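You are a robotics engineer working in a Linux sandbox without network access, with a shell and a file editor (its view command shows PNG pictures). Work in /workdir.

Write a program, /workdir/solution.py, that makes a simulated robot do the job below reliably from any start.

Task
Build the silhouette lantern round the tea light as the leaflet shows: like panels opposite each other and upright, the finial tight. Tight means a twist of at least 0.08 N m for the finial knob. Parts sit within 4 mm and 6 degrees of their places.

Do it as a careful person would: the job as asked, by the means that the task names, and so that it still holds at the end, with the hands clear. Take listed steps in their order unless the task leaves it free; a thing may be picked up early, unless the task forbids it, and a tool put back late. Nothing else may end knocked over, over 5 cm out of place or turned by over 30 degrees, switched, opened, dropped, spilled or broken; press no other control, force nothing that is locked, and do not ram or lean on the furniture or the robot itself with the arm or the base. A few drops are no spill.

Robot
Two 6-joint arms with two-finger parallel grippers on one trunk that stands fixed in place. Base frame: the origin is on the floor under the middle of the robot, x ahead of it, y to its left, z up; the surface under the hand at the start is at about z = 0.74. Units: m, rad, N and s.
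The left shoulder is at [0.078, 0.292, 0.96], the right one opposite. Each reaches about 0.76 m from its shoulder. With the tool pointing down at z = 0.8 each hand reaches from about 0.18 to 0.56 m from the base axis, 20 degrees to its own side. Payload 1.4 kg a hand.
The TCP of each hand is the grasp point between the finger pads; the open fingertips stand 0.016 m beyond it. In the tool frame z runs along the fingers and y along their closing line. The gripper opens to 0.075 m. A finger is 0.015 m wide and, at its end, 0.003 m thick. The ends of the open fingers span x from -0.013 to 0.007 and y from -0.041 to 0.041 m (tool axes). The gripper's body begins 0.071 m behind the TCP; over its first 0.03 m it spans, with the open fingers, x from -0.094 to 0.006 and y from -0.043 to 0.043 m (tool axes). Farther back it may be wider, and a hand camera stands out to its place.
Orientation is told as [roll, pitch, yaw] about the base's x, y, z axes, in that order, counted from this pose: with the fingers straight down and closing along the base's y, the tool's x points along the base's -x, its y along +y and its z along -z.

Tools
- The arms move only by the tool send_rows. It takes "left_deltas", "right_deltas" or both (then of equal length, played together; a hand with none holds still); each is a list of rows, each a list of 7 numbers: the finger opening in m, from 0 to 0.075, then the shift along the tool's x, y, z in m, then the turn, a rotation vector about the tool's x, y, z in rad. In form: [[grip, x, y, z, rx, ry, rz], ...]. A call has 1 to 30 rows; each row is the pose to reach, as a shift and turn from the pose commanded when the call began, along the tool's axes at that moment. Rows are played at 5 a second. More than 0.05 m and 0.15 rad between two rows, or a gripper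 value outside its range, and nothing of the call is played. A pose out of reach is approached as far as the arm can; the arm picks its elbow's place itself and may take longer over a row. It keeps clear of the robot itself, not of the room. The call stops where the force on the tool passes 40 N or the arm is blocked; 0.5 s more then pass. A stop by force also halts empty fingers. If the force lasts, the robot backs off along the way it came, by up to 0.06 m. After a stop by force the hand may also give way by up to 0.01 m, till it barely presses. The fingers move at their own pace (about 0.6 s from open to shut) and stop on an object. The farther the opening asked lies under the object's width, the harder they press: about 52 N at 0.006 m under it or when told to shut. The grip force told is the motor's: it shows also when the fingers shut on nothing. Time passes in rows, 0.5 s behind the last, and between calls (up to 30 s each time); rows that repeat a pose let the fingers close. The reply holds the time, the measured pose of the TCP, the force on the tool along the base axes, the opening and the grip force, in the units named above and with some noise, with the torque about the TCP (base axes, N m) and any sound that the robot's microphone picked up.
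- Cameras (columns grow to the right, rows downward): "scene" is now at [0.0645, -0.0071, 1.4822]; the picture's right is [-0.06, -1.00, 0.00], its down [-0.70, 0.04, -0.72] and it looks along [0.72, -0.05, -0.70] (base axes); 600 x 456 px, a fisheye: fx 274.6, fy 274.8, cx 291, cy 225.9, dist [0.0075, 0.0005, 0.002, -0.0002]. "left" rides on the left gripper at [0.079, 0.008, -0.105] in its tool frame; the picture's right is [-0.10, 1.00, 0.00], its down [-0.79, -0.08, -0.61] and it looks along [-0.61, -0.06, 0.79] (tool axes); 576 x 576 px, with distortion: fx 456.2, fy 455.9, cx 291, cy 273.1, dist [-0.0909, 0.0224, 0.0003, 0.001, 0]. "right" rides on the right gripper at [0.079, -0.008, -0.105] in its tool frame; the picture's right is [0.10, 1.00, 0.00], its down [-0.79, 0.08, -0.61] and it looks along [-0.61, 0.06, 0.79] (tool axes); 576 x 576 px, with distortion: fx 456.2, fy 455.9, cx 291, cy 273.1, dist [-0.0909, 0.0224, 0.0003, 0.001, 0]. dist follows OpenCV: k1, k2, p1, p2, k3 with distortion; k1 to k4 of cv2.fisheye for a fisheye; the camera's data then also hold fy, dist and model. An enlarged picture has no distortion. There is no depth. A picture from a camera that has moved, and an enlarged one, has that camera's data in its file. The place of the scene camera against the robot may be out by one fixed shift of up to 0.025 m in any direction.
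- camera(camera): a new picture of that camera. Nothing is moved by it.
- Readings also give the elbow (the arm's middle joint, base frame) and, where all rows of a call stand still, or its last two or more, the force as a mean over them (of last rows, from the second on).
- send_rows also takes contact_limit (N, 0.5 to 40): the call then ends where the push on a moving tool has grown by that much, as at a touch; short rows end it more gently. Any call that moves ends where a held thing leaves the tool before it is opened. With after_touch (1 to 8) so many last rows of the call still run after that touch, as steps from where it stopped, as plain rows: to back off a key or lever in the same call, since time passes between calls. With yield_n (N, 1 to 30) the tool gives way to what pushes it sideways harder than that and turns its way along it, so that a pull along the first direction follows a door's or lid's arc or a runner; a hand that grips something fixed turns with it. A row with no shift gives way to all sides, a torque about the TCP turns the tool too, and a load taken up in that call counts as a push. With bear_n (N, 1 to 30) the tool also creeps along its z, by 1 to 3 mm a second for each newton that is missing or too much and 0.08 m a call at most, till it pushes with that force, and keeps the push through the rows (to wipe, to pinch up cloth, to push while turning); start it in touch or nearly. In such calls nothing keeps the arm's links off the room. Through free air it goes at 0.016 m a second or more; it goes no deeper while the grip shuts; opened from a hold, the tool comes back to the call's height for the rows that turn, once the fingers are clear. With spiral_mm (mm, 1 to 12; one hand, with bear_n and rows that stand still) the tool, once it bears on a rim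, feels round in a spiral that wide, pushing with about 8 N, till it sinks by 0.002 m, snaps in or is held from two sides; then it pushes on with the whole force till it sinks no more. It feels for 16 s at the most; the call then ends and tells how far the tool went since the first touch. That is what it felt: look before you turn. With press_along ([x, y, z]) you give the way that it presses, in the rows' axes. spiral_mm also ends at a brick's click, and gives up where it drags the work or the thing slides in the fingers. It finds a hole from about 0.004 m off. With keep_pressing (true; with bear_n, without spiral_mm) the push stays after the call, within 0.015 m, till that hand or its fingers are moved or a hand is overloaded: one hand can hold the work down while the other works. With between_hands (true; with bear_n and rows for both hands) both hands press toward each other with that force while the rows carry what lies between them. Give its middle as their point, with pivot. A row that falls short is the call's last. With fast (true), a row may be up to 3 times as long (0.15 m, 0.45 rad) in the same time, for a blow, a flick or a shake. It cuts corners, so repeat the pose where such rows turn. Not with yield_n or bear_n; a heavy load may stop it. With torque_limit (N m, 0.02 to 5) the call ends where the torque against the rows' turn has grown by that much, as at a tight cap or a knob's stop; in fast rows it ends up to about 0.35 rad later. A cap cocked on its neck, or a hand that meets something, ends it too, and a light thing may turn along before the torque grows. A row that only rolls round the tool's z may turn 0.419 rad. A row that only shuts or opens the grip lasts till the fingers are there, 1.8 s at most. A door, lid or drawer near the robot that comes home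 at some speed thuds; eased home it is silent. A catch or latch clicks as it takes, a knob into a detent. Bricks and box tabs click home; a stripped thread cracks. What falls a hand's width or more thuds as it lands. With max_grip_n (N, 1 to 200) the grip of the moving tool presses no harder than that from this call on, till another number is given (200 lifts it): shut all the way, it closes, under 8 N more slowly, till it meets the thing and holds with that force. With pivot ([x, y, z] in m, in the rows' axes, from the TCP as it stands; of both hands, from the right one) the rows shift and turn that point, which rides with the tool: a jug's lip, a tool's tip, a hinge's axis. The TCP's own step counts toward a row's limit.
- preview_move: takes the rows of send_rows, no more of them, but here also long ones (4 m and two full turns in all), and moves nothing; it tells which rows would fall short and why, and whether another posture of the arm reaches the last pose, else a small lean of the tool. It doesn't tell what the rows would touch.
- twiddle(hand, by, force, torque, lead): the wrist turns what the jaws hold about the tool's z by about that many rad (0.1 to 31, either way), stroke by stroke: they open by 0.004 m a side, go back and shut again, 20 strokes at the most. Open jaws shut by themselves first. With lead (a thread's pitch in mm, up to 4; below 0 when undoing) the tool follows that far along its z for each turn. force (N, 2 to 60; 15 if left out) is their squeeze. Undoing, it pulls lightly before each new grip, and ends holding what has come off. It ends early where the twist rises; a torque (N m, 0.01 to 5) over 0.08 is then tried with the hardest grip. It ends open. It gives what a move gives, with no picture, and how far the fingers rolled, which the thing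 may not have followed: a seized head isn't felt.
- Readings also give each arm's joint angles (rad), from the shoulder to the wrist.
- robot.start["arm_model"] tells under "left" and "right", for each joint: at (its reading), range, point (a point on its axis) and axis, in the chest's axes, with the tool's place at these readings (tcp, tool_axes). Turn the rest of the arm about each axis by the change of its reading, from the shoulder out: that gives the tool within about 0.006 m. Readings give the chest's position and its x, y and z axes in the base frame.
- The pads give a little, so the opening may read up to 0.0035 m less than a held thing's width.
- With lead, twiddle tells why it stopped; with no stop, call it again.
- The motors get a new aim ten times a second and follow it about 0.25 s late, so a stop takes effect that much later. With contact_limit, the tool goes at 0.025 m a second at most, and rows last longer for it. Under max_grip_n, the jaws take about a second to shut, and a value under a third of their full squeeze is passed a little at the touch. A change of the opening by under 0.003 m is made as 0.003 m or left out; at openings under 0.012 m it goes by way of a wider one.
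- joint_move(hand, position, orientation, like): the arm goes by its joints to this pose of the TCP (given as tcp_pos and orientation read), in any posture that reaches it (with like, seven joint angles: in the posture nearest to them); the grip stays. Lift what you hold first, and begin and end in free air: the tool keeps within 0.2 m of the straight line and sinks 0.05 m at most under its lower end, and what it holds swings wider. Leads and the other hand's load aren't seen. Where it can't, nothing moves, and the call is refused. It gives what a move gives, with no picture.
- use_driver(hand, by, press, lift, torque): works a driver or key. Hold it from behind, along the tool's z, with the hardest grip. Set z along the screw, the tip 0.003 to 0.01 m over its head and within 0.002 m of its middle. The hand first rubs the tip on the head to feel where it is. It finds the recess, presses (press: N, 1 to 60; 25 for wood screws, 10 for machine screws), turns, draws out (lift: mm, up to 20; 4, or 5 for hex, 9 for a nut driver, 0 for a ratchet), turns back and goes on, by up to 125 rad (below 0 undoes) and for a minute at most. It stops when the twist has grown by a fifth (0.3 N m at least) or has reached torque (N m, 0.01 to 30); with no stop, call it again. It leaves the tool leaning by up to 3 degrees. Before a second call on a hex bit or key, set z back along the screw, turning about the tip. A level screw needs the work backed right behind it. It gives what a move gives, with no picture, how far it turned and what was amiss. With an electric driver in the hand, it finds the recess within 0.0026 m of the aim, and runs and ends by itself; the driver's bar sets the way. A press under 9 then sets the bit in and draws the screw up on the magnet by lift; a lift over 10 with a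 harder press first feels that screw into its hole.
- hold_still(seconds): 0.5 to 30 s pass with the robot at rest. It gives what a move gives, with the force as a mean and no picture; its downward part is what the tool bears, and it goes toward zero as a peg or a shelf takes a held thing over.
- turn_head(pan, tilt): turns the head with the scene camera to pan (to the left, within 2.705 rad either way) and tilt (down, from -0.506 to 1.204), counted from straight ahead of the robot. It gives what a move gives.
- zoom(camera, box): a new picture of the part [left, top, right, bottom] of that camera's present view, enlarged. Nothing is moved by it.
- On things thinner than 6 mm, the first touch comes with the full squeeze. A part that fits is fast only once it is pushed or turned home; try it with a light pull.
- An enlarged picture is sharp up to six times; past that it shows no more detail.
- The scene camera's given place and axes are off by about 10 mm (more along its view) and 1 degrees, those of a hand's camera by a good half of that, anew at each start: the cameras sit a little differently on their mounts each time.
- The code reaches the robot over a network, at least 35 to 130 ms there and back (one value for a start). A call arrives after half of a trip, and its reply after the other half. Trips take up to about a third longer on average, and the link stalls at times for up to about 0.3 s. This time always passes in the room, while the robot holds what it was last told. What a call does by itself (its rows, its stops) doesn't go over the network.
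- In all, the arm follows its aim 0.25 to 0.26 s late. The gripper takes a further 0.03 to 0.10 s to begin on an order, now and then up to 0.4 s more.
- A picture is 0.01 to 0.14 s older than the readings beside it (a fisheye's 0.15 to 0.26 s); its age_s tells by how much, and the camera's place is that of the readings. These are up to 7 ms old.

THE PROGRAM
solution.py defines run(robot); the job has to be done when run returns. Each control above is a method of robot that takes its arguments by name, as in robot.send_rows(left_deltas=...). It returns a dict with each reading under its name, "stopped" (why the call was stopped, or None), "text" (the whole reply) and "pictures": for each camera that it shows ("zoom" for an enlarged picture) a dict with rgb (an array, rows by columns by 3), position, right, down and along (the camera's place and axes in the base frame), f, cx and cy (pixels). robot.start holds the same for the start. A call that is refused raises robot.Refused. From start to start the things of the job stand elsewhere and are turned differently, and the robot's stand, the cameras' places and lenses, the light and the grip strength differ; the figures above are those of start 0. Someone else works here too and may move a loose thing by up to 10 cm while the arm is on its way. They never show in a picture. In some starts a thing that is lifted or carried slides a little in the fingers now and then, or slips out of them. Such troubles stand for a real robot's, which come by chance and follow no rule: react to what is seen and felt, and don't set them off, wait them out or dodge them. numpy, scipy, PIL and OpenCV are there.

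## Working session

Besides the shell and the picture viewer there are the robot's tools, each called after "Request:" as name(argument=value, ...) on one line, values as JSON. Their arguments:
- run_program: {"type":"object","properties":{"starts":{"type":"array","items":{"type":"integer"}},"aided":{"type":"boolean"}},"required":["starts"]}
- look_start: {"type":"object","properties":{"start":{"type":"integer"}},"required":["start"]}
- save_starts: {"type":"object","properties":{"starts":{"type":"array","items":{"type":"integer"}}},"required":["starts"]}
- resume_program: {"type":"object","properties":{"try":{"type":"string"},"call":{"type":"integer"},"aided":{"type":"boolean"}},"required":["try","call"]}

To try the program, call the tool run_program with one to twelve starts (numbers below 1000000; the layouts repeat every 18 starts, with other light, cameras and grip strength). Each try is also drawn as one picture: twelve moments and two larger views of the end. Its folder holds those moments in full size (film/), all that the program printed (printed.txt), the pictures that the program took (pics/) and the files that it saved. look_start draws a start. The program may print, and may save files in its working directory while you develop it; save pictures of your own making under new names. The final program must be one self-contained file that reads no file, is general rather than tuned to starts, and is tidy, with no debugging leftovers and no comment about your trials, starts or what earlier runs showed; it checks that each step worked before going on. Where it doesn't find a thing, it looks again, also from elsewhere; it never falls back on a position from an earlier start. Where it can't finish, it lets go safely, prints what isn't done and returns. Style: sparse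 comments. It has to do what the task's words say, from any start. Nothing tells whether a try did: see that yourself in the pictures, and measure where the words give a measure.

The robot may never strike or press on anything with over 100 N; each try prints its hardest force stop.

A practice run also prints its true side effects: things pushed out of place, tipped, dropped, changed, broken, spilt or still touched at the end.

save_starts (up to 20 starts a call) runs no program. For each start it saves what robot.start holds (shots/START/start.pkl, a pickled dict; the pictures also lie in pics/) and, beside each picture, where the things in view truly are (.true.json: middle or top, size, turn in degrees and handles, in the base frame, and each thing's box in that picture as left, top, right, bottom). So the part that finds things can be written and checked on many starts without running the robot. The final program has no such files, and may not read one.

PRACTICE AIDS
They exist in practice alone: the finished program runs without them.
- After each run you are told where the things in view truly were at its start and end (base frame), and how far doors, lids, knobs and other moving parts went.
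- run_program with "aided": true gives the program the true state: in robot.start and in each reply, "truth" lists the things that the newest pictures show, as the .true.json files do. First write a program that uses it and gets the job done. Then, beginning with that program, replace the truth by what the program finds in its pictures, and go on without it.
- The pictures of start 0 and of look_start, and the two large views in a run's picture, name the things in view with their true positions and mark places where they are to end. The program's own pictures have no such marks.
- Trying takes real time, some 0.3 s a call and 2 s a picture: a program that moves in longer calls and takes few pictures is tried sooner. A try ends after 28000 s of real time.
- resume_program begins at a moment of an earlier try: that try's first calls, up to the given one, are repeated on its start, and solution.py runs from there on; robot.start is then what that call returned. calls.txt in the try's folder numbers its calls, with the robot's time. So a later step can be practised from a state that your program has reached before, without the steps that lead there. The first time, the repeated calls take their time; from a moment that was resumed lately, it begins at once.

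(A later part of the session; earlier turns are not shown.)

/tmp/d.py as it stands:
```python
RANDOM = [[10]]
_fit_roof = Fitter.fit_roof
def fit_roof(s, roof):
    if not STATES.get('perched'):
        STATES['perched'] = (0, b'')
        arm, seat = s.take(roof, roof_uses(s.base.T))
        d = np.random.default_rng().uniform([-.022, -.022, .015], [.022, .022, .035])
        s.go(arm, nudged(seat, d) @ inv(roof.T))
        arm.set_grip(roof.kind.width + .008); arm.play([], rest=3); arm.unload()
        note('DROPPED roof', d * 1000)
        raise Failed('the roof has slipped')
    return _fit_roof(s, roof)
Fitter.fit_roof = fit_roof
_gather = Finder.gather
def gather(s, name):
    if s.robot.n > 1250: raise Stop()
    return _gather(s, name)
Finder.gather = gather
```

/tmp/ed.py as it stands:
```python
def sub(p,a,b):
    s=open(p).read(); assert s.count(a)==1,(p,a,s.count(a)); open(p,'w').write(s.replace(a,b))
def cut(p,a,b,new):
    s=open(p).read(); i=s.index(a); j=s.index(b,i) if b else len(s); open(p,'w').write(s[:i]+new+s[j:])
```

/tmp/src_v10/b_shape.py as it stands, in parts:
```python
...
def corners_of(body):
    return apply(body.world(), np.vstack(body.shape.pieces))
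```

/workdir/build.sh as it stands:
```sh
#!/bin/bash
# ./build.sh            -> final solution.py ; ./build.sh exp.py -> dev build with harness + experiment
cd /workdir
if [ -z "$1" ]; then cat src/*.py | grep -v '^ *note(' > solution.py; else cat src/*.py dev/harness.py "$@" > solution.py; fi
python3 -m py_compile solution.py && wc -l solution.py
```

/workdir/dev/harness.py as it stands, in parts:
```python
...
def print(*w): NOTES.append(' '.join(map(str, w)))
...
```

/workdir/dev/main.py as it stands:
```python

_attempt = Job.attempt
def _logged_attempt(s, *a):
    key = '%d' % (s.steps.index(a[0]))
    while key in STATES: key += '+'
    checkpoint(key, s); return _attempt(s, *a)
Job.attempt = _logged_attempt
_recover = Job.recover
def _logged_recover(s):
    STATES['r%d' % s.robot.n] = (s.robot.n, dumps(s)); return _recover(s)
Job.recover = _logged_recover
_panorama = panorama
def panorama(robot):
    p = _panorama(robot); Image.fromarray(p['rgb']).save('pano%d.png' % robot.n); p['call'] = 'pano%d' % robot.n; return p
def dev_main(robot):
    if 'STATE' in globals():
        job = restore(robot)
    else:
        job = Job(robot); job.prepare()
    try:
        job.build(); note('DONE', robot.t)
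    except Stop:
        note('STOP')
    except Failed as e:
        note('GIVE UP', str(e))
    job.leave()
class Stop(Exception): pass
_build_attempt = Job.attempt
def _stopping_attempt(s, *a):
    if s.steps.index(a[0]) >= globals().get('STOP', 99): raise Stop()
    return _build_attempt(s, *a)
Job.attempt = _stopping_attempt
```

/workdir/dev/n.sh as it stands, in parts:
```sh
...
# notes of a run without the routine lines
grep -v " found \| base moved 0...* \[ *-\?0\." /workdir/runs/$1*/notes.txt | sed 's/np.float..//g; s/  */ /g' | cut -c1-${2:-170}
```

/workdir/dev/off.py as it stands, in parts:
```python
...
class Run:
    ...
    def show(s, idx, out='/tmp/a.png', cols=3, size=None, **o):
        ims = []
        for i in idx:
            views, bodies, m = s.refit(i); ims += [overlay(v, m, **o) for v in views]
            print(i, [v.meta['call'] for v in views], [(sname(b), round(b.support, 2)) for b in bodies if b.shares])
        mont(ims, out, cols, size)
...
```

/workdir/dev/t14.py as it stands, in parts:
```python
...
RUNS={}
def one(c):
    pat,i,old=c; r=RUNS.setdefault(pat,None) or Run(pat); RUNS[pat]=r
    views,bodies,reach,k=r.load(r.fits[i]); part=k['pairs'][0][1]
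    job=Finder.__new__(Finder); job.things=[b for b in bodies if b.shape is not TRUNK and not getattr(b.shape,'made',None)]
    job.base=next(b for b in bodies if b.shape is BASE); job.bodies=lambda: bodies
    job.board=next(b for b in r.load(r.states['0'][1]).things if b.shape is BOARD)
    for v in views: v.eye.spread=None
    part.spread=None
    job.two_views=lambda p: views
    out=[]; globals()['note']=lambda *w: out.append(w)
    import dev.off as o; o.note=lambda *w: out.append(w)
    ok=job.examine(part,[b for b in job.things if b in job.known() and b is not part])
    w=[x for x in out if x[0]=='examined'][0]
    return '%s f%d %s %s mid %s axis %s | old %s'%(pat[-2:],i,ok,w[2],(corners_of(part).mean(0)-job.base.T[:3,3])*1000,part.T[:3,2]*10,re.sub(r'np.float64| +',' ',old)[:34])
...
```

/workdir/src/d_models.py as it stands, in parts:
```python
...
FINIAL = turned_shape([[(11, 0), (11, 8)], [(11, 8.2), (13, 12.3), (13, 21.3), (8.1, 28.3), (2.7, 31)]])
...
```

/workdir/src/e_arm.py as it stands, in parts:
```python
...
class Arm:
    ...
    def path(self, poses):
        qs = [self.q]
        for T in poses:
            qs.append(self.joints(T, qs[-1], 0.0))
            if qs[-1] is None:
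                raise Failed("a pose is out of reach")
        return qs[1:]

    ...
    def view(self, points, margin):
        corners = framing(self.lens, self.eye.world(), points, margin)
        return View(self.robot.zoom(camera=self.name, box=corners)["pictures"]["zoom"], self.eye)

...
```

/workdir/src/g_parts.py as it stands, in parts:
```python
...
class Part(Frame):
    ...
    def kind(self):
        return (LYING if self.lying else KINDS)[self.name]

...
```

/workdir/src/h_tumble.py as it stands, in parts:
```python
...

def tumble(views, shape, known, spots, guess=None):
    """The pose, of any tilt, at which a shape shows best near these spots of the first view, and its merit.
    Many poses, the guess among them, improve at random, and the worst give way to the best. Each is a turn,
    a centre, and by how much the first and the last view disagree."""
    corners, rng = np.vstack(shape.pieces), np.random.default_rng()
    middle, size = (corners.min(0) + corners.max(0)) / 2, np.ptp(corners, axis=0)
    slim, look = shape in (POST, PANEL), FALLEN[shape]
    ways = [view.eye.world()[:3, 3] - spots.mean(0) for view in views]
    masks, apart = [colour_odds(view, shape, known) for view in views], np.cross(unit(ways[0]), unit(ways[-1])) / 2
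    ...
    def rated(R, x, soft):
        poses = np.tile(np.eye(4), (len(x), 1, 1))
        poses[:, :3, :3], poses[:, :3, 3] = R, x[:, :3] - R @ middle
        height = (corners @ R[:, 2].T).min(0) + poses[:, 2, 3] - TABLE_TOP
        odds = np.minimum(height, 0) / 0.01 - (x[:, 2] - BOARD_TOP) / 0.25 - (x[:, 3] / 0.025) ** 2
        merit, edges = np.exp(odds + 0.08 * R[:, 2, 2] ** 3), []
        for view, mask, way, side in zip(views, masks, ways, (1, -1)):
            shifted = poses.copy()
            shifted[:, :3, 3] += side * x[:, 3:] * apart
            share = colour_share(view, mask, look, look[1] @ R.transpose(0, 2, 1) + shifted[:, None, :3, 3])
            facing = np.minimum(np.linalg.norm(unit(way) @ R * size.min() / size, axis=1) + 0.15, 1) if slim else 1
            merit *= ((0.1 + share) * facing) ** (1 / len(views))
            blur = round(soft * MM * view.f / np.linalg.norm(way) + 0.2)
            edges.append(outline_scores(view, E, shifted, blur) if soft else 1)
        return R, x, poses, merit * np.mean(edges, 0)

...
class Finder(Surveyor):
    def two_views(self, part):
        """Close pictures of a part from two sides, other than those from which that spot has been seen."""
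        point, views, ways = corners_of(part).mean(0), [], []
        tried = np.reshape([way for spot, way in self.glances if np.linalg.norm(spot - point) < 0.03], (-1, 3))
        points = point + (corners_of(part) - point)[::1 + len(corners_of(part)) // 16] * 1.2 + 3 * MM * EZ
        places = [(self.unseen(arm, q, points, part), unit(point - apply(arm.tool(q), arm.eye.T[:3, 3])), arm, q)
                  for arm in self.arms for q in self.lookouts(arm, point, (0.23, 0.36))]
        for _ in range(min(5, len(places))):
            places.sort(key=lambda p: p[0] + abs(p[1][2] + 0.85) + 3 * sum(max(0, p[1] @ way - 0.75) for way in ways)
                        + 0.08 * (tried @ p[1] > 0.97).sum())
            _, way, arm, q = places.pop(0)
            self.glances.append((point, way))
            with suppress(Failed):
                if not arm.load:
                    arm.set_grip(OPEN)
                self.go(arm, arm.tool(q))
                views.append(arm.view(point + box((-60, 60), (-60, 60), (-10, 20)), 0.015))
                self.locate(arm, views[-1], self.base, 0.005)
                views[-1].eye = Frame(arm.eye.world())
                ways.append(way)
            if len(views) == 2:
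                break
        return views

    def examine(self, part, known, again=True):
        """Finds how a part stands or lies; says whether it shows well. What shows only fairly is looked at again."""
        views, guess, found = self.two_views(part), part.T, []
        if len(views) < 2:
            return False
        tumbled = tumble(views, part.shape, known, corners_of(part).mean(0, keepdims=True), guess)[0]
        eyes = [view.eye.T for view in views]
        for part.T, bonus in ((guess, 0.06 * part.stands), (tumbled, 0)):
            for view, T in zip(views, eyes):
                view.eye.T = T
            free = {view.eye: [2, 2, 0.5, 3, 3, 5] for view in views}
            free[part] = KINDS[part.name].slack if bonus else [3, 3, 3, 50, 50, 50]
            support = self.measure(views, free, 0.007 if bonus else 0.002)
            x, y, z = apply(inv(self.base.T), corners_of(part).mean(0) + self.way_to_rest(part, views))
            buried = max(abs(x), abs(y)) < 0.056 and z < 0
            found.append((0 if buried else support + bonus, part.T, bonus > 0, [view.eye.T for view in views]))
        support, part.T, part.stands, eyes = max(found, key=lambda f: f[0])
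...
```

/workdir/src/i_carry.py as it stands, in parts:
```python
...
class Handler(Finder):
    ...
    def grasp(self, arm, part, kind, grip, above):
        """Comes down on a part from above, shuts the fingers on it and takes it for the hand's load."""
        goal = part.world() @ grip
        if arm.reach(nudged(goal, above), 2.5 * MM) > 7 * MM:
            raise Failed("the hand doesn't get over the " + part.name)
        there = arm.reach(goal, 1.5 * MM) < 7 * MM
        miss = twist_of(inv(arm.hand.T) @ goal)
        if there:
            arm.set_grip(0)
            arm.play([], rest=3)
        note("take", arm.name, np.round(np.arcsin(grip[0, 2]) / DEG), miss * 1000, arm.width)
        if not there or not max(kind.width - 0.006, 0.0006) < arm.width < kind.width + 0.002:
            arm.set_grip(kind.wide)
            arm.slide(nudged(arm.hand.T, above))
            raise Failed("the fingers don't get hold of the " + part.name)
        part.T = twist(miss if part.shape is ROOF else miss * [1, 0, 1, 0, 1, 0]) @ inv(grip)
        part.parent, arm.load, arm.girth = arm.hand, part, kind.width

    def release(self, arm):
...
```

```bash
cd /workdir; sed -i 's/+ 0.08 \* (tried @ p\[1\] > 0.97)/+ 0.15 * (tried @ p[1] > 0.97)/' src/h_tumble.py; ./build.sh dev/drop.py /tmp/d.py dev/main.py; tar czf bak/v14.tgz src dev
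```

```text
2791 solution.py
```

Request:
run_program(starts=[170,171,172,173,174,175,176,177])

```text
start 170: the program ran to its end; ended at 1236 s after 693 calls; force stops 0; side effects: none; picture: runs/055_start170/film.png
truly, at the start (base frame, m): battery tea light middle [0.336, 0.246, 0.766], turned 131.0 degrees; corner post middle [0.427, 0.248, 0.803], turned -90.0 degrees; corner post middle [0.427, 0.203, 0.803], turned -90.0 degrees; corner post middle [0.427, 0.158, 0.803], turned -90.0 degrees; corner post middle [0.427, 0.113, 0.803], turned -90.0 degrees; fir tree panel middle [0.455, -0.17, 0.792], turned -90.0 degrees; butterfly panel middle [0.455, -0.27, 0.792], turned -90.0 degrees; fir tree panel middle [0.365, -0.27, 0.792], turned -90.0 degrees; butterfly panel middle [0.365, -0.17, 0.792], turned -90.0 degrees; lantern roof middle [0.267, -0.21, 0.776], turned -90.0 degrees; finial knob middle [0.241, -0.024, 0.764], turned -84.0 degrees; lantern base middle [0.372, -0.02, 0.765], turned -90.0 degrees; green job board middle [0.342, -0.02, 0.756], turned -90.0 degrees; lantern leaflet middle [0.635, -0.052, 0.873], turned -96.0 degrees
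truly, at the end (base frame, m): battery tea light middle [0.371, -0.02, 0.792], turned -80.0 degrees; corner post middle [0.408, -0.056, 0.809], turned -1.0 degrees; corner post middle [0.408, 0.016, 0.809], turned 90.0 degrees; corner post middle [0.336, -0.056, 0.809], turned 179.0 degrees; corner post middle [0.336, 0.016, 0.809], turned 180.0 degrees; fir tree panel middle [0.336, -0.019, 0.818], turned -91.0 degrees; lantern roof middle [0.372, -0.02, 0.883], turned 0.0 degrees; finial knob middle [0.372, -0.02, 0.92], turned -29.0 degrees; pendant box middle [0.372, -0.71, 0.749], turned -86.0 degrees; wax tin middle [0.462, -0.71, 0.748], turned -90.0 degrees
 691 f380 DONE 1225.4

start 171: the program ran to its end; ended at 1292 s after 744 calls; force stops 0; side effects: none; picture: runs/055_start171/film.png
truly, at the start (base frame, m): battery tea light middle [0.277, 0.203, 0.766], turned -79.0 degrees; corner post middle [0.427, 0.298, 0.803], turned -90.0 degrees; corner post middle [0.427, 0.253, 0.803], turned -90.0 degrees; corner post middle [0.427, 0.208, 0.803], turned -90.0 degrees; corner post middle [0.427, 0.163, 0.803], turned -90.0 degrees; fir tree panel middle [0.455, -0.12, 0.792], turned -90.0 degrees; butterfly panel middle [0.455, -0.22, 0.792], turned -90.0 degrees; fir tree panel middle [0.365, -0.22, 0.792], turned -90.0 degrees; butterfly panel middle [0.365, -0.12, 0.792], turned -90.0 degrees; lantern roof middle [0.269, -0.174, 0.776], turned 165.0 degrees; finial knob middle [0.311, 0.129, 0.764], turned -39.0 degrees; lantern base middle [0.372, 0.03, 0.765], turned -90.0 degrees; green job board middle [0.342, 0.03, 0.756], turned -90.0 degrees; pendant box middle [0.372, -0.66, 0.749], turned -86.0 degrees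; wax tin middle [0.462, -0.66, 0.748], turned -90.0 degrees; lantern leaflet middle [0.644, -0.088, 0.873], turned -101.0 degrees
truly, at the end (base frame, m): battery tea light middle [0.372, 0.031, 0.792], turned 176.0 degrees; corner post middle [0.408, -0.006, 0.809], turned 180.0 degrees; corner post middle [0.407, 0.067, 0.809], turned -180.0 degrees; corner post middle [0.336, -0.006, 0.809], turned 90.0 degrees; corner post middle [0.336, 0.067, 0.809], turned -90.0 degrees; fir tree panel middle [0.408, 0.03, 0.818], turned -90.0 degrees; fir tree panel middle [0.336, 0.031, 0.818], turned -90.0 degrees; butterfly panel middle [0.372, -0.006, 0.818], turned -180.0 degrees; lantern roof middle [0.372, 0.03, 0.884], turned 179.0 degrees; finial knob middle [0.372, 0.03, 0.92], turned -69.0 degrees; pendant box middle [0.372, -0.66, 0.749], turned -86.0 degrees; wax tin middle [0.462, -0.66, 0.748], turned -90.0 degrees
 742 f395 DONE 1280.0

start 172: the program ran to its end; ended at 1892 s after 996 calls; force stops 0; side effects: none; picture: runs/055_start172/film.png
truly, at the start (base frame, m): battery tea light middle [0.339, 0.11, 0.766], turned -162.0 degrees; corner post middle [0.527, 0.197, 0.803], turned -90.0 degrees; corner post middle [0.527, 0.152, 0.803], turned -90.0 degrees; corner post middle [0.527, 0.107, 0.803], turned -90.0 degrees; corner post middle [0.527, 0.062, 0.803], turned -90.0 degrees; fir tree panel middle [0.555, -0.22, 0.792], turned -90.0 degrees; butterfly panel middle [0.555, -0.32, 0.792], turned -90.0 degrees; fir tree panel middle [0.465, -0.32, 0.792], turned -90.0 degrees; butterfly panel middle [0.465, -0.22, 0.792], turned -90.0 degrees; lantern roof middle [0.392, -0.297, 0.776], turned 95.0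 degrees; finial knob middle [0.58, 0.245, 0.764], turned -133.0 degrees; lantern base middle [0.472, -0.07, 0.765], turned -90.0 degrees; green job board middle [0.442, -0.07, 0.756], turned -90.0 degrees
truly, at the end (base frame, m): corner post middle [0.507, -0.106, 0.809], turned -91.0 degrees; corner post middle [0.508, -0.034, 0.809], turned -91.0 degrees; corner post middle [0.435, -0.106, 0.809], turned 179.0 degrees; corner post middle [0.436, -0.034, 0.809], turned -91.0 degrees; fir tree panel middle [0.435, -0.069, 0.818], turned 89.0 degrees; butterfly panel middle [0.471, -0.106, 0.818], turned 179.0 degrees; lantern roof middle [0.472, -0.069, 0.883], turned -90.0 degrees; finial knob middle [0.472, -0.069, 0.92], turned 43.0 degrees
 994 f528 DONE 1880.3

start 173: the program ran to its end; ended at 1238 s after 688 calls; force stops 0; side effects: none; picture: runs/055_start173/film.png
truly, at the start (base frame, m): battery tea light middle [0.287, 0.045, 0.766], turned 170.0 degrees; corner post middle [0.477, 0.198, 0.803], turned -90.0 degrees; corner post middle [0.477, 0.153, 0.803], turned -90.0 degrees; corner post middle [0.477, 0.108, 0.803], turned -90.0 degrees; corner post middle [0.477, 0.063, 0.803], turned -90.0 degrees; fir tree panel middle [0.505, -0.22, 0.792], turned -90.0 degrees; fir tree panel middle [0.415, -0.32, 0.792], turned -90.0 degrees; butterfly panel middle [0.415, -0.22, 0.792], turned -90.0 degrees; lantern roof middle [0.325, -0.348, 0.776], turned -86.0 degrees; lantern base middle [0.422, -0.07, 0.765], turned -90.0 degrees; green job board middle [0.392, -0.07, 0.756], turned -90.0 degrees; lantern leaflet middle [0.693, -0.075, 0.873], turned -85.0 degrees
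truly, at the end (base frame, m): corner post middle [0.458, -0.105, 0.809], turned -90.0 degrees; corner post middle [0.458, -0.033, 0.809], turned 0.0 degrees; corner post middle [0.386, -0.105, 0.809], turned -91.0 degrees; corner post middle [0.385, -0.033, 0.809], turned -1.0 degrees; fir tree panel middle [0.385, -0.069, 0.818], turned 89.0 degrees; butterfly panel middle [0.421, -0.105, 0.818], turned 179.0 degrees; lantern roof middle [0.422, -0.07, 0.883], turned -180.0 degrees; finial knob middle [0.422, -0.07, 0.92], turned -4.0 degrees
 686 f378 DONE 1227.6

start 174: the program ran to its end; ended at 1665 s after 911 calls; force stops 0; side effects: none; picture: runs/055_start174/film.png
truly, at the start (base frame, m): battery tea light middle [0.373, -0.018, 0.766], turned 40.0 degrees; corner post middle [0.527, 0.197, 0.803], turned -90.0 degrees; corner post middle [0.527, 0.152, 0.803], turned -90.0 degrees; corner post middle [0.527, 0.107, 0.803], turned -90.0 degrees; corner post middle [0.527, 0.062, 0.803], turned -90.0 degrees; fir tree panel middle [0.555, -0.22, 0.792], turned -90.0 degrees; butterfly panel middle [0.555, -0.32, 0.792], turned -90.0 degrees; fir tree panel middle [0.465, -0.32, 0.792], turned -90.0 degrees; butterfly panel middle [0.465, -0.22, 0.792], turned -90.0 degrees; lantern roof middle [0.389, -0.232, 0.776], turned -16.0 degrees; finial knob middle [0.48, 0.051, 0.764], turned -51.0 degrees; pendant box middle [0.472, -0.76, 0.749], turned -86.0 degrees
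truly, at the end (base frame, m): corner post middle [0.506, -0.105, 0.809], turned -92.0 degrees; corner post middle [0.434, -0.104, 0.809], turned 179.0 degrees; corner post middle [0.435, -0.032, 0.809], turned -92.0 degrees; fir tree panel middle [0.435, -0.067, 0.818], turned 88.0 degrees; butterfly panel middle [0.469, -0.104, 0.818], turned 178.0 degrees; lantern roof middle [0.471, -0.069, 0.883], turned -1.0 degrees; finial knob middle [0.471, -0.069, 0.92], turned 166.0 degrees
 909 f505 DONE 1654.1

start 175: the program ran to its end; ended at 1801 s after 949 calls; force stops 0; side effects: none; picture: runs/055_start175/film.png
truly, at the start (base frame, m): battery tea light middle [0.293, 0.006, 0.766], turned -14.0 degrees; corner post middle [0.477, 0.248, 0.803], turned -90.0 degrees; corner post middle [0.477, 0.203, 0.803], turned -90.0 degrees; corner post middle [0.477, 0.158, 0.803], turned -90.0 degrees; corner post middle [0.477, 0.113, 0.803], turned -90.0 degrees; fir tree panel middle [0.505, -0.17, 0.792], turned -90.0 degrees; butterfly panel middle [0.505, -0.27, 0.792], turned -90.0 degrees; fir tree panel middle [0.415, -0.27, 0.792], turned -90.0 degrees; butterfly panel middle [0.415, -0.17, 0.792], turned -90.0 degrees; lantern roof middle [0.317, -0.21, 0.776], turned -90.0 degrees; finial knob middle [0.431, 0.297, 0.764], turned -156.0 degrees; pendant box middle [0.422, -0.71, 0.749], turned -86.0 degrees; wax tin middle [0.512, -0.71, 0.748], turned -90.0 degrees
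truly, at the end (base frame, m): corner post middle [0.457, -0.055, 0.809], turned 0.0 degrees; corner post middle [0.458, 0.017, 0.809], turned 179.0 degrees; corner post middle [0.385, -0.056, 0.809], turned -90.0 degrees; corner post middle [0.385, 0.017, 0.809], turned -90.0 degrees; fir tree panel middle [0.386, -0.02, 0.818], turned -91.0 degrees; lantern roof middle [0.422, -0.02, 0.883], turned -91.0 degrees; finial knob middle [0.422, -0.02, 0.92], turned -23.0 degrees; pendant box middle [0.422, -0.71, 0.749], turned -86.0 degrees; wax tin middle [0.512, -0.71, 0.748], turned -90.0 degrees
 947 f614 DONE 1790.5

start 176: the program ran to its end; ended at 1428 s after 735 calls; force stops 0; side effects: none; picture: runs/055_start176/film.png
truly, at the start (base frame, m): battery tea light middle [0.258, 0.208, 0.766], turned -112.0 degrees; corner post middle [0.427, 0.247, 0.803], turned -90.0 degrees; corner post middle [0.427, 0.202, 0.803], turned -90.0 degrees; corner post middle [0.427, 0.157, 0.803], turned -90.0 degrees; corner post middle [0.427, 0.112, 0.803], turned -90.0 degrees; fir tree panel middle [0.455, -0.17, 0.792], turned -90.0 degrees; butterfly panel middle [0.455, -0.27, 0.792], turned -90.0 degrees; fir tree panel middle [0.365, -0.27, 0.792], turned -90.0 degrees; butterfly panel middle [0.365, -0.17, 0.792], turned -90.0 degrees; lantern roof middle [0.267, -0.21, 0.776], turned -90.0 degrees; finial knob middle [0.385, 0.178, 0.764], turned -88.0 degrees; lantern base middle [0.372, -0.02, 0.765], turned -90.0 degrees; green job board middle [0.342, -0.02, 0.756], turned -90.0 degrees; lantern leaflet middle [0.64, -0.038, 0.873], turned -93.0 degrees
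truly, at the end (base frame, m): corner post middle [0.408, -0.056, 0.809], turned 0.0 degrees; corner post middle [0.408, 0.017, 0.809], turned 90.0 degrees; corner post middle [0.336, -0.056, 0.809], turned 180.0 degrees; corner post middle [0.336, 0.016, 0.809], turned -91.0 degrees; fir tree panel middle [0.335, -0.02, 0.818], turned -90.0 degrees; lantern roof middle [0.371, -0.02, 0.883], turned -90.0 degrees; finial knob middle [0.371, -0.02, 0.92], turned -119.0 degrees; pendant box middle [0.372, -0.71, 0.749], turned -86.0 degrees; wax tin middle [0.462, -0.71, 0.748], turned -90.0 degrees
 733 f405 DONE 1416.9

start 177: the program ran to its end; ended at 1393 s after 731 calls; force stops 0; side effects: none; picture: runs/055_start177/film.png
truly, at the start (base frame, m): battery tea light middle [0.36, 0.136, 0.766], turned 162.0 degrees; corner post middle [0.427, 0.198, 0.803], turned -90.0 degrees; corner post middle [0.427, 0.153, 0.803], turned -90.0 degrees; corner post middle [0.427, 0.108, 0.803], turned -90.0 degrees; corner post middle [0.427, 0.063, 0.803], turned -90.0 degrees; fir tree panel middle [0.455, -0.22, 0.792], turned -90.0 degrees; butterfly panel middle [0.455, -0.32, 0.792], turned -90.0 degrees; fir tree panel middle [0.365, -0.32, 0.792], turned -90.0 degrees; butterfly panel middle [0.365, -0.22, 0.792], turned -90.0 degrees; lantern roof middle [0.287, -0.234, 0.776], turned 78.0 degrees; finial knob middle [0.365, 0.08, 0.764], turned 95.0 degrees; lantern base middle [0.372, -0.07, 0.765], turned -90.0 degrees; green job board middle [0.342, -0.07, 0.756], turned -90.0 degrees; lantern leaflet middle [0.646, -0.162, 0.873], turned -99.0 degrees
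truly, at the end (base frame, m): battery tea light middle [0.371, -0.068, 0.792], turned -34.0 degrees; corner post middle [0.408, -0.105, 0.809], turned -91.0 degrees; corner post middle [0.407, -0.033, 0.809], turned 180.0 degrees; corner post middle [0.335, -0.105, 0.809], turned 179.0 degrees; corner post middle [0.335, -0.033, 0.809], turned -90.0 degrees; fir tree panel middle [0.335, -0.068, 0.818], turned 89.0 degrees; butterfly panel middle [0.371, -0.105, 0.818], turned 179.0 degrees; lantern roof middle [0.372, -0.07, 0.883], turned 90.0 degrees; finial knob middle [0.372, -0.07, 0.92], turned -142.0 degrees; pendant box middle [0.372, -0.76, 0.749], turned -86.0 degrees
 729 f367 DONE 1382.2
```

```bash
cd /workdir; for s in 170 171 172 173 174 175 176 177; do echo == $s; grep "TROUBLE\|DROPPED\|examined\|tight\|set down\|draw \|straighten" runs/055_start$s/notes.txt | sed 's/np.float64//g' | cut -c1-120 | awk '!/straighten/ {print} /straighten/ {l=$0} END{print l}'; done
```

```text
== 170
 425 f231 DROPPED roof [  5.9 -19.3  16.2]
 425 f231 TROUBLE the roof has slipped
 450 f235 examined roof [(0.13), (0.76)] [  7.4 -20.7  85.7] 0.99
 487 f251 DROPPED finial 5 9
 489 f251 TROUBLE the finial has slipped out of the fingers
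 516 f255 examined finial [(0.88), (0.8)] [-130.2   -1.8  -26.5] 1.0
 680 f362 tight [0.   0.   0.2  0.23] 0.07
 691 f380 straighten [-0.1 -0.5 -0.  -0.  -0.   1.7]
== 171
 440 f253 DROPPED roof [-10.9 -15.7  32.1]
 440 f253 TROUBLE the roof has slipped
 465 f257 examined roof [(0.1), (0.8)] [-17.7 -17.3  85.4] 1.0
 496 f273 TROUBLE the finial isn't where it was
 517 f277 examined finial [(0.93), (0.88)] [ 20.4 106.4 -26. ] 1.0
 524 f278 DROPPED finial 2 9
 526 f278 TROUBLE the finial has slipped out of the fingers
 551 f283 examined finial [(0.9), (0.82)] [ 17.9 109.8 -26.2] 1.0
 731 f377 tight [0.   0.   0.21 0.24] 0.09
 742 f395 straighten [-0.1  0.1 -0.   0.  -0.  16.4]
== 172
 463 f274 DROPPED roof [ -9.4 -21.3  33.2]
 463 f274 TROUBLE the roof has slipped
 485 f278 examined roof [(0.14), (0.2)] [  9.4 -15.1  57.7] 0.95
 505 f284 examined roof [(0.18), (0.27)] [ 68.5 191.9   5.1] -0.6
 512 f288 examined roof [(0.17), (0.16)] [ 49.5 -90.8  26.3] -0.61
 520 f292 examined roof [(0.13), (0.3)] [ 92.9 127.2  19. ] -0.65
 526 f298 examined roof [(0.14), (0.26)] [ 98.5 216.3  12.1] -0.64
 534 f314 examined roof [(0.08), (0.32)] [ 106.4 -145.    13.2] -0.49
 540 f320 examined roof [(0.1), (0.2)] [ 104.9 -241.8    8. ] -0.57
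 550 f325 examined roof [(0.14), (0.27)] [ 98.2 178.8  12.1] -0.65
 558 f330 examined roof [(0.08), (0.18)] [  16.8 -152.4   10.7] -0.0183
 558 f330 TROUBLE the roof isn't to be seen
 579 f335 examined roof [(0.17), (0.75)] [ -6.2 -29.2  85.7] 0.99
 626 f357 DROPPED finial 12 16
 628 f357 TROUBLE the finial has slipped out of the fingers
 663 f362 examined finial [(0.33), (0.7)] [146.  107.1 -22.4] -0.0314
 669 f368 examined finial [(0.74), (0.73)] [144.4 108.  -22.8] -0.0384
 669 f368 draw 5.27 ('left', array([[-0.36, -0.69,  0.62],
 677 f369 TROUBLE the finial lay where it couldn't be taken
 711 f375 examined finial [(0.14), (0.79)] [144.1 112.8 -23.1] -0.0483
 723 f377 set down 13.73 [344.2 125.7 763. ] [-0.37 -0.93 -0.05]
 728 f377 TROUBLE the finial is to be taken anew
 763 f383 examined finial [(0.51), (0.79)] [-134.4  198.9  -11.4] -0.0429
 774 f385 set down 3.74 [ 343.1 -137.7  751.1] [-0.11  0.15  0.98]
 780 f385 TROUBLE the finial is to be taken anew
 802 f389 examined finial [(0.87), (0.83)] [-127.2  -71.8  -26.5] 1.0
 983 f510 tight [0.   0.   0.05 0.1  0.2  0.51] 0.07
 994 f528 straighten [-0.6 -0.4 -0.  -0.   0.   2. ]
== 173
 411 f229 DROPPED roof [-15.7 -19.7  27.7]
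 411 f229 TROUBLE the roof has slipped
 437 f235 examined roof [(0.11), (0.79)] [-18.2 -17.   85.9] 1.0
 474 f250 DROPPED finial 5 10
 476 f250 TROUBLE the finial has slipped out of the fingers
 499 f256 examined finial [(0.87), (0.8)] [114.1 303.3 -26.8] 1.0
 675 f360 tight [0.  0.  0.2 0.3] 0.07
 686 f378 straighten [ 0.07 -0.25 -0.    0.   -0.    0.24]
== 174
 146 f74 TROUBLE the left arm was stopped on its way
 506 f289 DROPPED roof [-11.6 -17.1  34.8]
 506 f289 TROUBLE the roof has slipped
 531 f294 examined roof [(0.13), (0.76)] [-15.4 -19.8  84.8] 1.0
 571 f313 DROPPED finial 13 17
 573 f313 TROUBLE the finial has slipped out of the fingers
 607 f319 examined finial [(0.28), (0.34)] [-41.4 316.3 -23.9] 0.91
 615 f335 examined finial [(0.34), (0.61)] [-48.7 310.8 -14.8] -0.0512
 621 f340 examined finial [(0.76), (0.35)] [-49.  311.4 -14. ] -0.0532
 630 f342 set down 13.66 [400.5 102.  762.8] [-0.32 -0.95 -0.04]
 635 f342 TROUBLE the finial is to be taken anew
 668 f347 examined finial [(0.5), (0.81)] [-81.8 163.5 -11.2] -0.0515
 679 f349 set down 4.03 [ 372.4 -261.6  751. ] [-0.09  0.17  0.98]
 685 f349 TROUBLE the finial is to be taken anew
 704 f354 examined finial [(0.89), (0.83)] [ -98.6 -205.8  -27.4] 1.0
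 898 f487 tight [0.   0.   0.07 0.08 0.12 0.23 0.42] 0.08
 909 f505 straighten [-0.2  0.6 -0.  -0.   0.  -1.6]
== 175
 423 f233 DROPPED roof [ 2.8  7.2 24.8]
 423 f233 TROUBLE the roof has slipped
 448 f237 examined roof [(0.2), (0.77)] [ 1.6  5.3 84.7] 1.0
 493 f259 DROPPED finial 4 21
 495 f259 TROUBLE the finial has slipped out of the fingers
 517 f264 examined finial [(0.45), (0.42)] [ 20.8 278.6 -26.3] 1.0
 523 f270 examined finial [(0.53), (0.39)] [ 19.2 281.1 -26.7] 1.0
 544 f284 examined finial [(0.21), (0.26)] [ 64.1 124.2 -23.6] 0.99
 559 f319 examined finial [(0.19), (0.23)] [ -11.3 -149.9  -25. ] 0.47
 565 f324 examined finial [(0.1), (0.19)] [  71.5 -147.4  -15.6] -0.003
 591 f367 TROUBLE the finial isn't seen over the roof
 628 f384 examined finial [(0.29), (0.2)] [ 32.3 127.  -19.7] 0.55
 632 f390 examined finial [(0.08), (0.3)] [176.6 227.3  43.8] -0.61
 641 f406 examined finial [(0.22), (0.22)] [  77.3 -152.5  -13.9] -0.36
 646 f411 examined finial [(0.07), (0.23)] [ 31.4 -50.5  -2.9] 0.87
 657 f429 examined finial [(0.0), (0.28)] [-63.5  13.2  21.1] 0.99
 661 f434 examined finial [(0.0), (0.13)] [-85.6  84.4 -10.7] -0.38
 671 f449 examined finial [(0.11), (0.29)] [  -5.5 -137.6  -33. ] 1.0
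 676 f453 examined finial [(0.12), (0.25)] [  83.5 -159.6  -11.9] -0.0565
 676 f453 set down 1.45 [295.7  66.6 749.4] [-0.01 -0.03  1.  ]
 681 f453 TROUBLE the finial has slid too far in the fingers
 717 f458 examined finial [(0.39), (0.36)] [-139.3   91.8  -19.4] -0.0271
 723 f463 examined finial [(0.45), (0.89)] [-141.6   88.4  -16.3] 0.23
 732 f465 set down 3.33 [300.5   2.5 751.1] [-0.08 -0.17  0.98]
 738 f465 TROUBLE the finial is to be taken anew
 759 f469 examined finial [(0.97), (0.9)] [-129.2   41.3  -26.7] 1.0
 936 f596 tight [0.   0.   0.08 0.1  0.23 0.32] 0.08
 947 f614 straighten [-0.1  0.1 -0.  -0.  -0.  13.6]
== 176
 402 f218 DROPPED roof [-8.2 -4.1 25.5]
 402 f218 TROUBLE the roof has slipped
 428 f222 examined roof [(0.23), (0.26)] [149.1  -2.8  27.1] -0.51
 434 f226 examined roof [(0.15), (0.74)] [-11.2  -8.3  87. ] 0.99
 440 f230 examined roof [(0.78), (0.78)] [-11.7  -8.2  87.1] 0.99
 478 f247 DROPPED finial 5 18
 480 f247 TROUBLE the finial has slipped out of the fingers
 506 f252 examined finial [(0.44), (0.79)] [-55.3 147.1 -11.4] -0.0478
 518 f254 set down 5.64 [235.5 127.8 753.5] [-0.09 -0.4   0.91]
 523 f254 TROUBLE the finial is to be taken anew
 547 f260 examined finial [(0.85), (0.8)] [-142.   159.6  -26.4] 1.0
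 719 f381 tight [0.   0.   0.19 0.4 ] 0.07
 733 f405 straighten [ 0.8  0.8 -0.  -0.  -0.  -1.6]
== 177
 402 f225 DROPPED roof [-12.7  18.9  19.8]
 402 f225 TROUBLE the roof has slipped
 428 f230 examined roof [(0.1), (0.39)] [-8.7 18.1 80.1] 0.98
 434 f234 examined roof [(0.54), (0.77)] [-11.9  21.7  85.4] 0.99
 474 f257 DROPPED finial 14 20
 476 f257 TROUBLE the finial has slipped out of the fingers
 511 f262 examined finial [(0.55), (0.84)] [ 12.  151.6 -12.7] -0.0419
 521 f264 set down 3.5 [264.4  16.9 751.4] [-0.15 -0.16  0.98]
 526 f264 TROUBLE the finial is to be taken anew
 549 f269 examined finial [(0.88), (0.82)] [-116.3   89.   -26.6] 1.0
 718 f349 tight [0.   0.   0.2  0.19] 0.07
 729 f367 straighten [-0.7  1.2 -0.  -0.   0.  -2.1]
```

```bash
cd /workdir; export OMP_NUM_THREADS=1 PYTHONPATH=/workdir; awk '$1>=135 && $1<=160' runs/055_start174/notes.txt | cut -c1-170 | head -14; sed -n 144,148p runs/055_start174/calls.txt | cut -c1-300; awk '$1>=565 && $1<=592' runs/055_start175/notes.txt | cut -c1-170; python3 - <<'E'
from dev.off import *
r=Run('055_start174')
for e in r.log[140:150]:
    if e[2].get('stopped') or 'reach' in e[2].get('text',''): print(e[0],e[2]['stopped'],e[2]['text'][:500])
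r=Run('055_start175')
r.show([262,268,366],cols=3,size=480)
E
```

```text
 139 f70 fit_post [  0.1   0.  -19.4] [ 0.9  0.7 -1.2] 0.92
 144 f74 confirm post 0.93 [ 0.2  0.1  0.3 -1.2 -0.9 -0. ]
 146 f74 TROUBLE the left arm was stopped on its way
144 302.4 s zoom
145 305.7 s send_rows
146 306.9 s send_rows
147 313.9 s send_rows
148 316.5 s send_rows
 565 f324 examined finial [np.float64(0.1), np.float64(0.19)] [  71.5 -147.4  -15.6] -0.003
 568 f326 spot finial 0.45 [-1.2  2.7 -5.9 -0.4 -0.7  0. ]
 572 f326 take left 20.0 [-0.6 -0.5 -0.3  0.7 -5.1  1.8] 0.0251
 577 f327 watch 34 0.68 0.92
 579 f332 slid? strayed 0.54 0.53 [ 0.15  0.87 -0.26] [  0.5   0.   -0.2   1.4 -11.2  -0. ]
 581 f339 slid? slid 0.51 0.48 [ 0.07  0.01 -0.09] [-6.1  0.5  6.1  6.  -8.5  0. ]
 581 f340 slid? strayed 0.51 0.5 [-0.   -0.03  0.02] [-0.3 -0.1  0.  -1.3 11.1  0. ]
 581 f341 slid? slid 0.51 0.48 [ 0.07  0.01 -0.09] [-6.1  0.5  6.1  6.  -8.5  0. ]
 583 f342 watch 30 1.05 0.93
 585 f349 slid? slid 0.48 0.5 [-0.01 -0.09  0.04] [   9.5    0.3    0.6    0.2 -128.4    0. ]
 585 f350 slid? strayed 0.48 0.48 [ 5.4 -0.6  0. ] [-0.4  0.3  0.1  6.6  8.8  0. ]
 585 f351 slid? slid 0.48 0.48 [ 0.04 -0.06  0.01] [   2.7    0.3    2.8   -2.9 -284.6   -0.4]
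 587 f352 watch 30 1.02 0.95
 589 f359 slid? slid 0.45 0.46 [-0.03 -0.16  0.07] [  -5.2    0.3    2.3   -3.1 -162.8   -0.2]
 589 f360 slid? strayed 0.45 0.47 [-7.2  1.  -0.3] [ 1.8  0.3 -1.5  8.5  5.3  0. ]
 589 f361 slid? slid 0.45 0.49 [-0.09 -0.17  0.12] [  -2.8    0.2    2.2   -5.7 -298.5   -0.8]
 591 f367 TROUBLE the finial isn't seen over the roof
send_rows None time: 306.9
left_tcp_pos: [0.5031, -0.1099, 0.9039]
left_orientation: [-0.028, -0.74, 0.042]
left_wrist_force: [-0.5, 0.8, 0.2]
left_moment: [-0.04, -0.01, -0.01]
left_gripper_width: 0.0295
left_grasp_force: 0.0
left_joint angles: [0.843, 1.159, 0.0, 0.435, 1.0, 2.098, 0.723]
left_elbow: [0.234, 0.1041, 1.0649]
left hand out of reach, approached as far as the arm can: row 1 (row 1: the arm can't take that pose from this posture; short by 0.026 m and 0.035 rad)
right_tcp_pos: [0.3277, -0.2942, 1.
262 [514, 517] [('FINIAL', np.float64(0.39))]
268 [520, 523] [('FINIAL', np.float64(0.47))]
366 [590, 591] [('BASE', np.float64(0.95)), ('ROOF', np.float64(0.76))]
```

View /tmp/a.png

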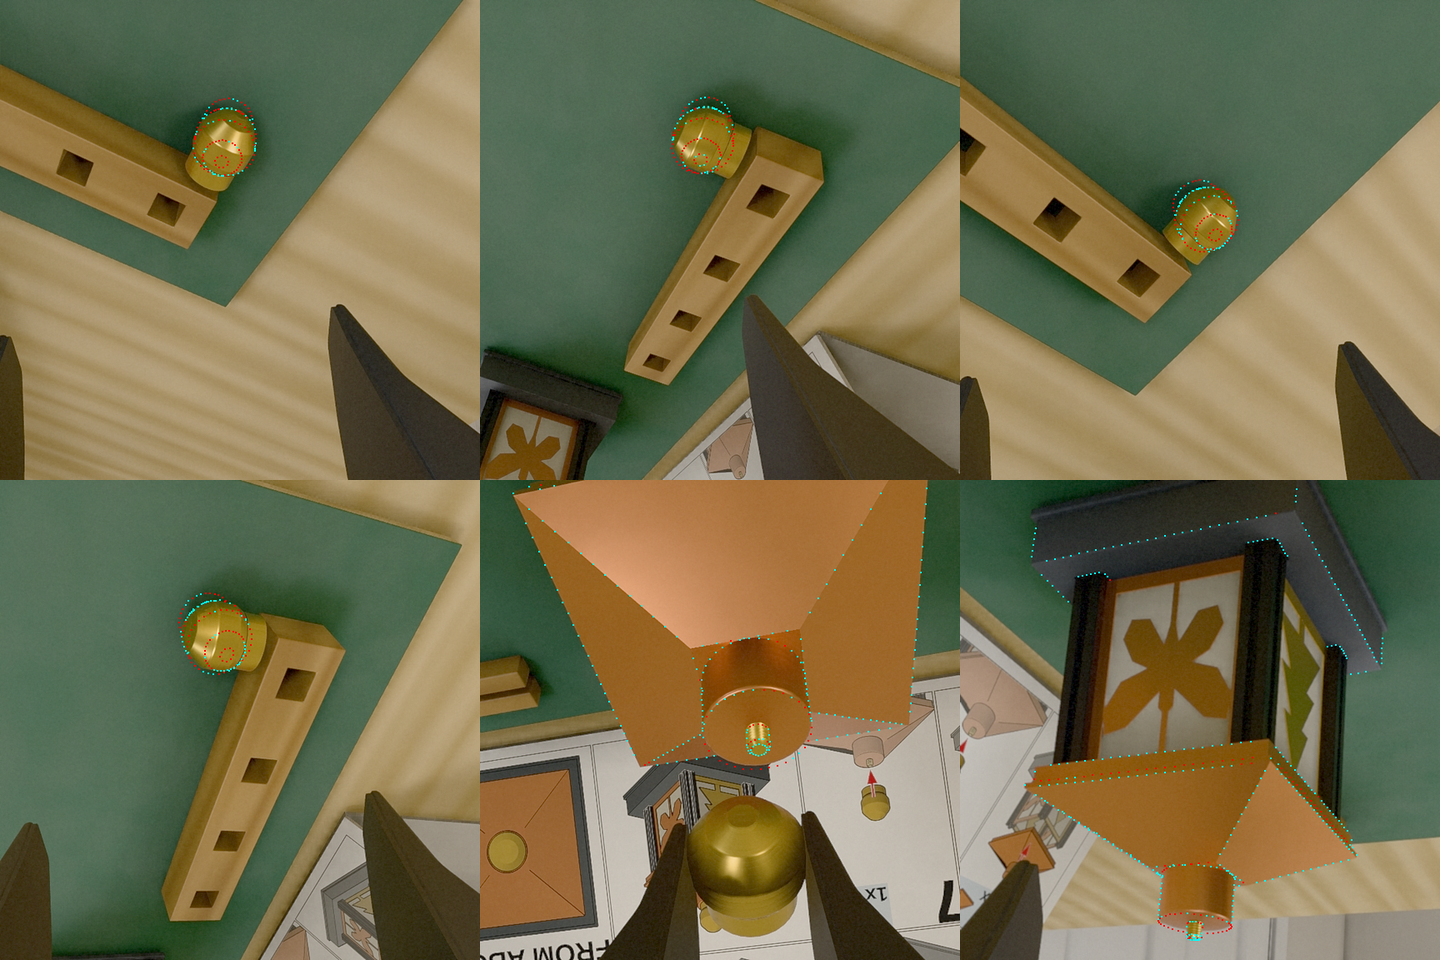

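```bash
cd /workdir; export OMP_NUM_THREADS=1 PYTHONPATH=/workdir; python3 - <<'E'
import sys; sys.path.insert(0,'dev')
from ed import *
p='src/h_tumble.py'
sub(p,'def tumble(views, shape, known, spots, guess=None):','def tumble(views, shape, known, spots, guess=None, toppled=False):')
sub(p,'''        merit, edges = np.exp(odds + 0.08 * R[:, 2, 2] ** 3), []
''','''        merit, edges = np.exp(odds + 0.08 * R[:, 2, 2] ** 3 - 2 * toppled * np.maximum(R[:, 2, 2], 0) ** 2), []
''')
sub(p,'''        tumbled = tumble(views, part.shape, known, corners_of(part).mean(0, keepdims=True), guess)[0]
        eyes = [view.eye.T for view in views]
        for part.T, bonus in ((guess, 0.06 * part.stands), (tumbled, 0)):
''','''        spot, eyes = corners_of(part).mean(0, keepdims=True), [view.eye.T for view in views]
        trials = [(guess, 0.06 * part.stands), (tumble(views, part.shape, known, spot, guess)[0], 0)]
        if part.shape is FINIAL and trials[1][0][2, 2] > 0.4:  # its outline is much the same either way
            trials.append((tumble(views, part.shape, known, spot, toppled=True)[0], 0))
        for part.T, bonus in trials:
''')
sub('src/i_carry.py','''        part.parent, arm.load, arm.girth = arm.hand, part, kind.width
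''','''        part.parent, part.doubtful, arm.load, arm.girth = arm.hand, False, part, kind.width
''')
E
sed -i 's/^def one(c):/def one(c):\n    np.set_printoptions(legacy="1.25")/' dev/t14.py
time (KIND=finial python3 dev/t14.py :2 053_start141; KIND=finial python3 dev/t14.py : 055_start172 055_start174 055_start176 055_start177 055_start170 055_start173; KIND=finial python3 dev/t14.py :5 055_start175;  KIND=finial python3 dev/t14.py -3: 055_start175) | cut -c1-170
```

```text
41 f297 True [0.39, 0.44, 0.78] mid [ 52.7  92.5 -12.8] axis [ 7.6 -6.4 -0.5] | old finial [ (0.39),  (0.43)] [ 50.8 1
41 f301 True [0.43, 0.46, 0.74] mid [ 52.4  92.3 -12.8] axis [ 7.7 -6.4 -0.5] | old finial [ (0.43),  (0.41)] [ 50.8 1
72 f360 True [0.33, 0.69] mid [160.6 110.8 -21.9] axis [ 9.7  2.3 -0.3] | old finial [ (0.33),  (0.7)] [146. 107
72 f366 True [0.74, 0.77] mid [158.6 112.6 -21.9] axis [ 9.7  2.3 -0.4] | old finial [ (0.74),  (0.73)] [144.4 1
72 f373 True [0.14, 0.78] mid [158.  116.1 -21.9] axis [ 9.8  2.  -0.5] | old finial [ (0.14),  (0.79)] [144.1 1
72 f381 True [0.51, 0.81] mid [-139.8  184.8  -12.9] axis [-3.7 -9.3 -0.5] | old finial [ (0.51),  (0.79)] [-134.4 
72 f387 True [0.87, 0.81, 0.36] mid [-127.1  -71.8  -10.9] axis [ 0. -0. 10.] | old finial [ (0.87),  (0.83)] [-127.2 
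74 f317 True [0.28, 0.34, 0.66] mid [-32.9 312.9 -12.8] axis [ 9.9  1.5 -0.5] | old finial [ (0.28),  (0.34)] [-41.4 3
74 f333 True [0.34, 0.84] mid [-35.8 312.  -12.8] axis [ 9.9  1.2 -0.5] | old finial [ (0.34),  (0.61)] [-48.7 3
74 f338 True [0.76, 0.75] mid [-34.5 314.5 -12.8] axis [ 9.9  1.3 -0.5] | old finial [ (0.76),  (0.35)] [-49. 31
74 f345 True [0.5, 0.43, 0.82] mid [-86.4 148.7 -12.8] axis [-3.1 -9.5 -0.5] | old finial [ (0.5),  (0.81)] [-81.8 16
74 f352 True [0.89, 0.83, 0.35] mid [ -98.6 -205.7  -11.8] axis [ 0.  0. 10.] | old finial [ (0.89),  (0.83)] [ -98.6 
76 f250 True [0.44, 0.41, 0.79] mid [-39.5 147.5 -12.8] axis [10.   0.1 -0.5] | old finial [ (0.44),  (0.79)] [-55.3 1
76 f258 True [0.85, 0.79, 0.4] mid [-142.   159.5  -10.8] axis [-0. -0. 10.] | old finial [ (0.85),  (0.8)] [-142. 15
77 f260 True [0.55, 0.85] mid [  1.9 163.8 -12.9] axis [-6.3  7.7 -0.4] | old finial [ (0.55),  (0.84)] [ 12. 15
77 f267 True [0.88, 0.84, 0.4] mid [-116.3   88.9  -11. ] axis [-0. -0. 10.] | old finial [ (0.88),  (0.82)] [-116.3 
70 f253 True [0.88, 0.83, 0.34] mid [-130.2   -1.8  -10.9] axis [ 0. -0. 10.] | old finial [ (0.88),  (0.8)] [-130.2 -
73 f254 True [0.87, 0.8, 0.37] mid [114.2 303.3 -11.2] axis [ 0.  0. 10.] | old finial [ (0.87),  (0.8)] [114.1 30
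75 f262 True [0.45, 0.41, 0.82] mid [ 22.6 277.4 -12.9] axis [-10.    0.2  -0.3] | old finial [ (0.45),  (0.42)] [ 20.8 2
75 f268 True [0.53, 0.44] mid [ 19.9 279.2 -13. ] axis [-10.    0.3  -0.2] | old finial [ (0.53),  (0.39)] [ 19.2 2
75 f282 False [0.21, 0.22, 0.26] mid [ 40.2 128.   -3.7] axis [7.6 0.3 6.5] | old finial [ (0.21),  (0.26)] [ 64.1 1
75 f317 False [0.19, 0.37, 0.19] mid [ -24.6 -155.8  -11.1] axis [-7.5  3.4  5.6] | old finial [ (0.19),  (0.23)] [ -11.3 
75 f322 False [0.1, 0.28] mid [  57.7 -160.   -11.3] axis [-5.3  8.4  0.8] | old finial [ (0.1),  (0.19)] [ 71.5 -1
75 f456 True [0.39, 0.37, 0.87] mid [-137.2  103.8  -11.8] axis [2.  9.5 2.3] | old finial [ (0.39),  (0.36)] [-139.3 
75 f461 True [0.45, 0.38, 0.66] mid [-138.5  102.8  -11.9] axis [2.1 9.5 2.2] | old finial [ (0.45),  (0.89)] [-141.6 
75 f467 True [0.97, 0.89, 0.48] mid [-129.1   41.3  -11.1] axis [ 0.  0. 10.] | old finial [ (0.97),  (0.9)] [-129.2 4
real	0m53.128s
user	1m28.228s
sys	0m2.509s
```

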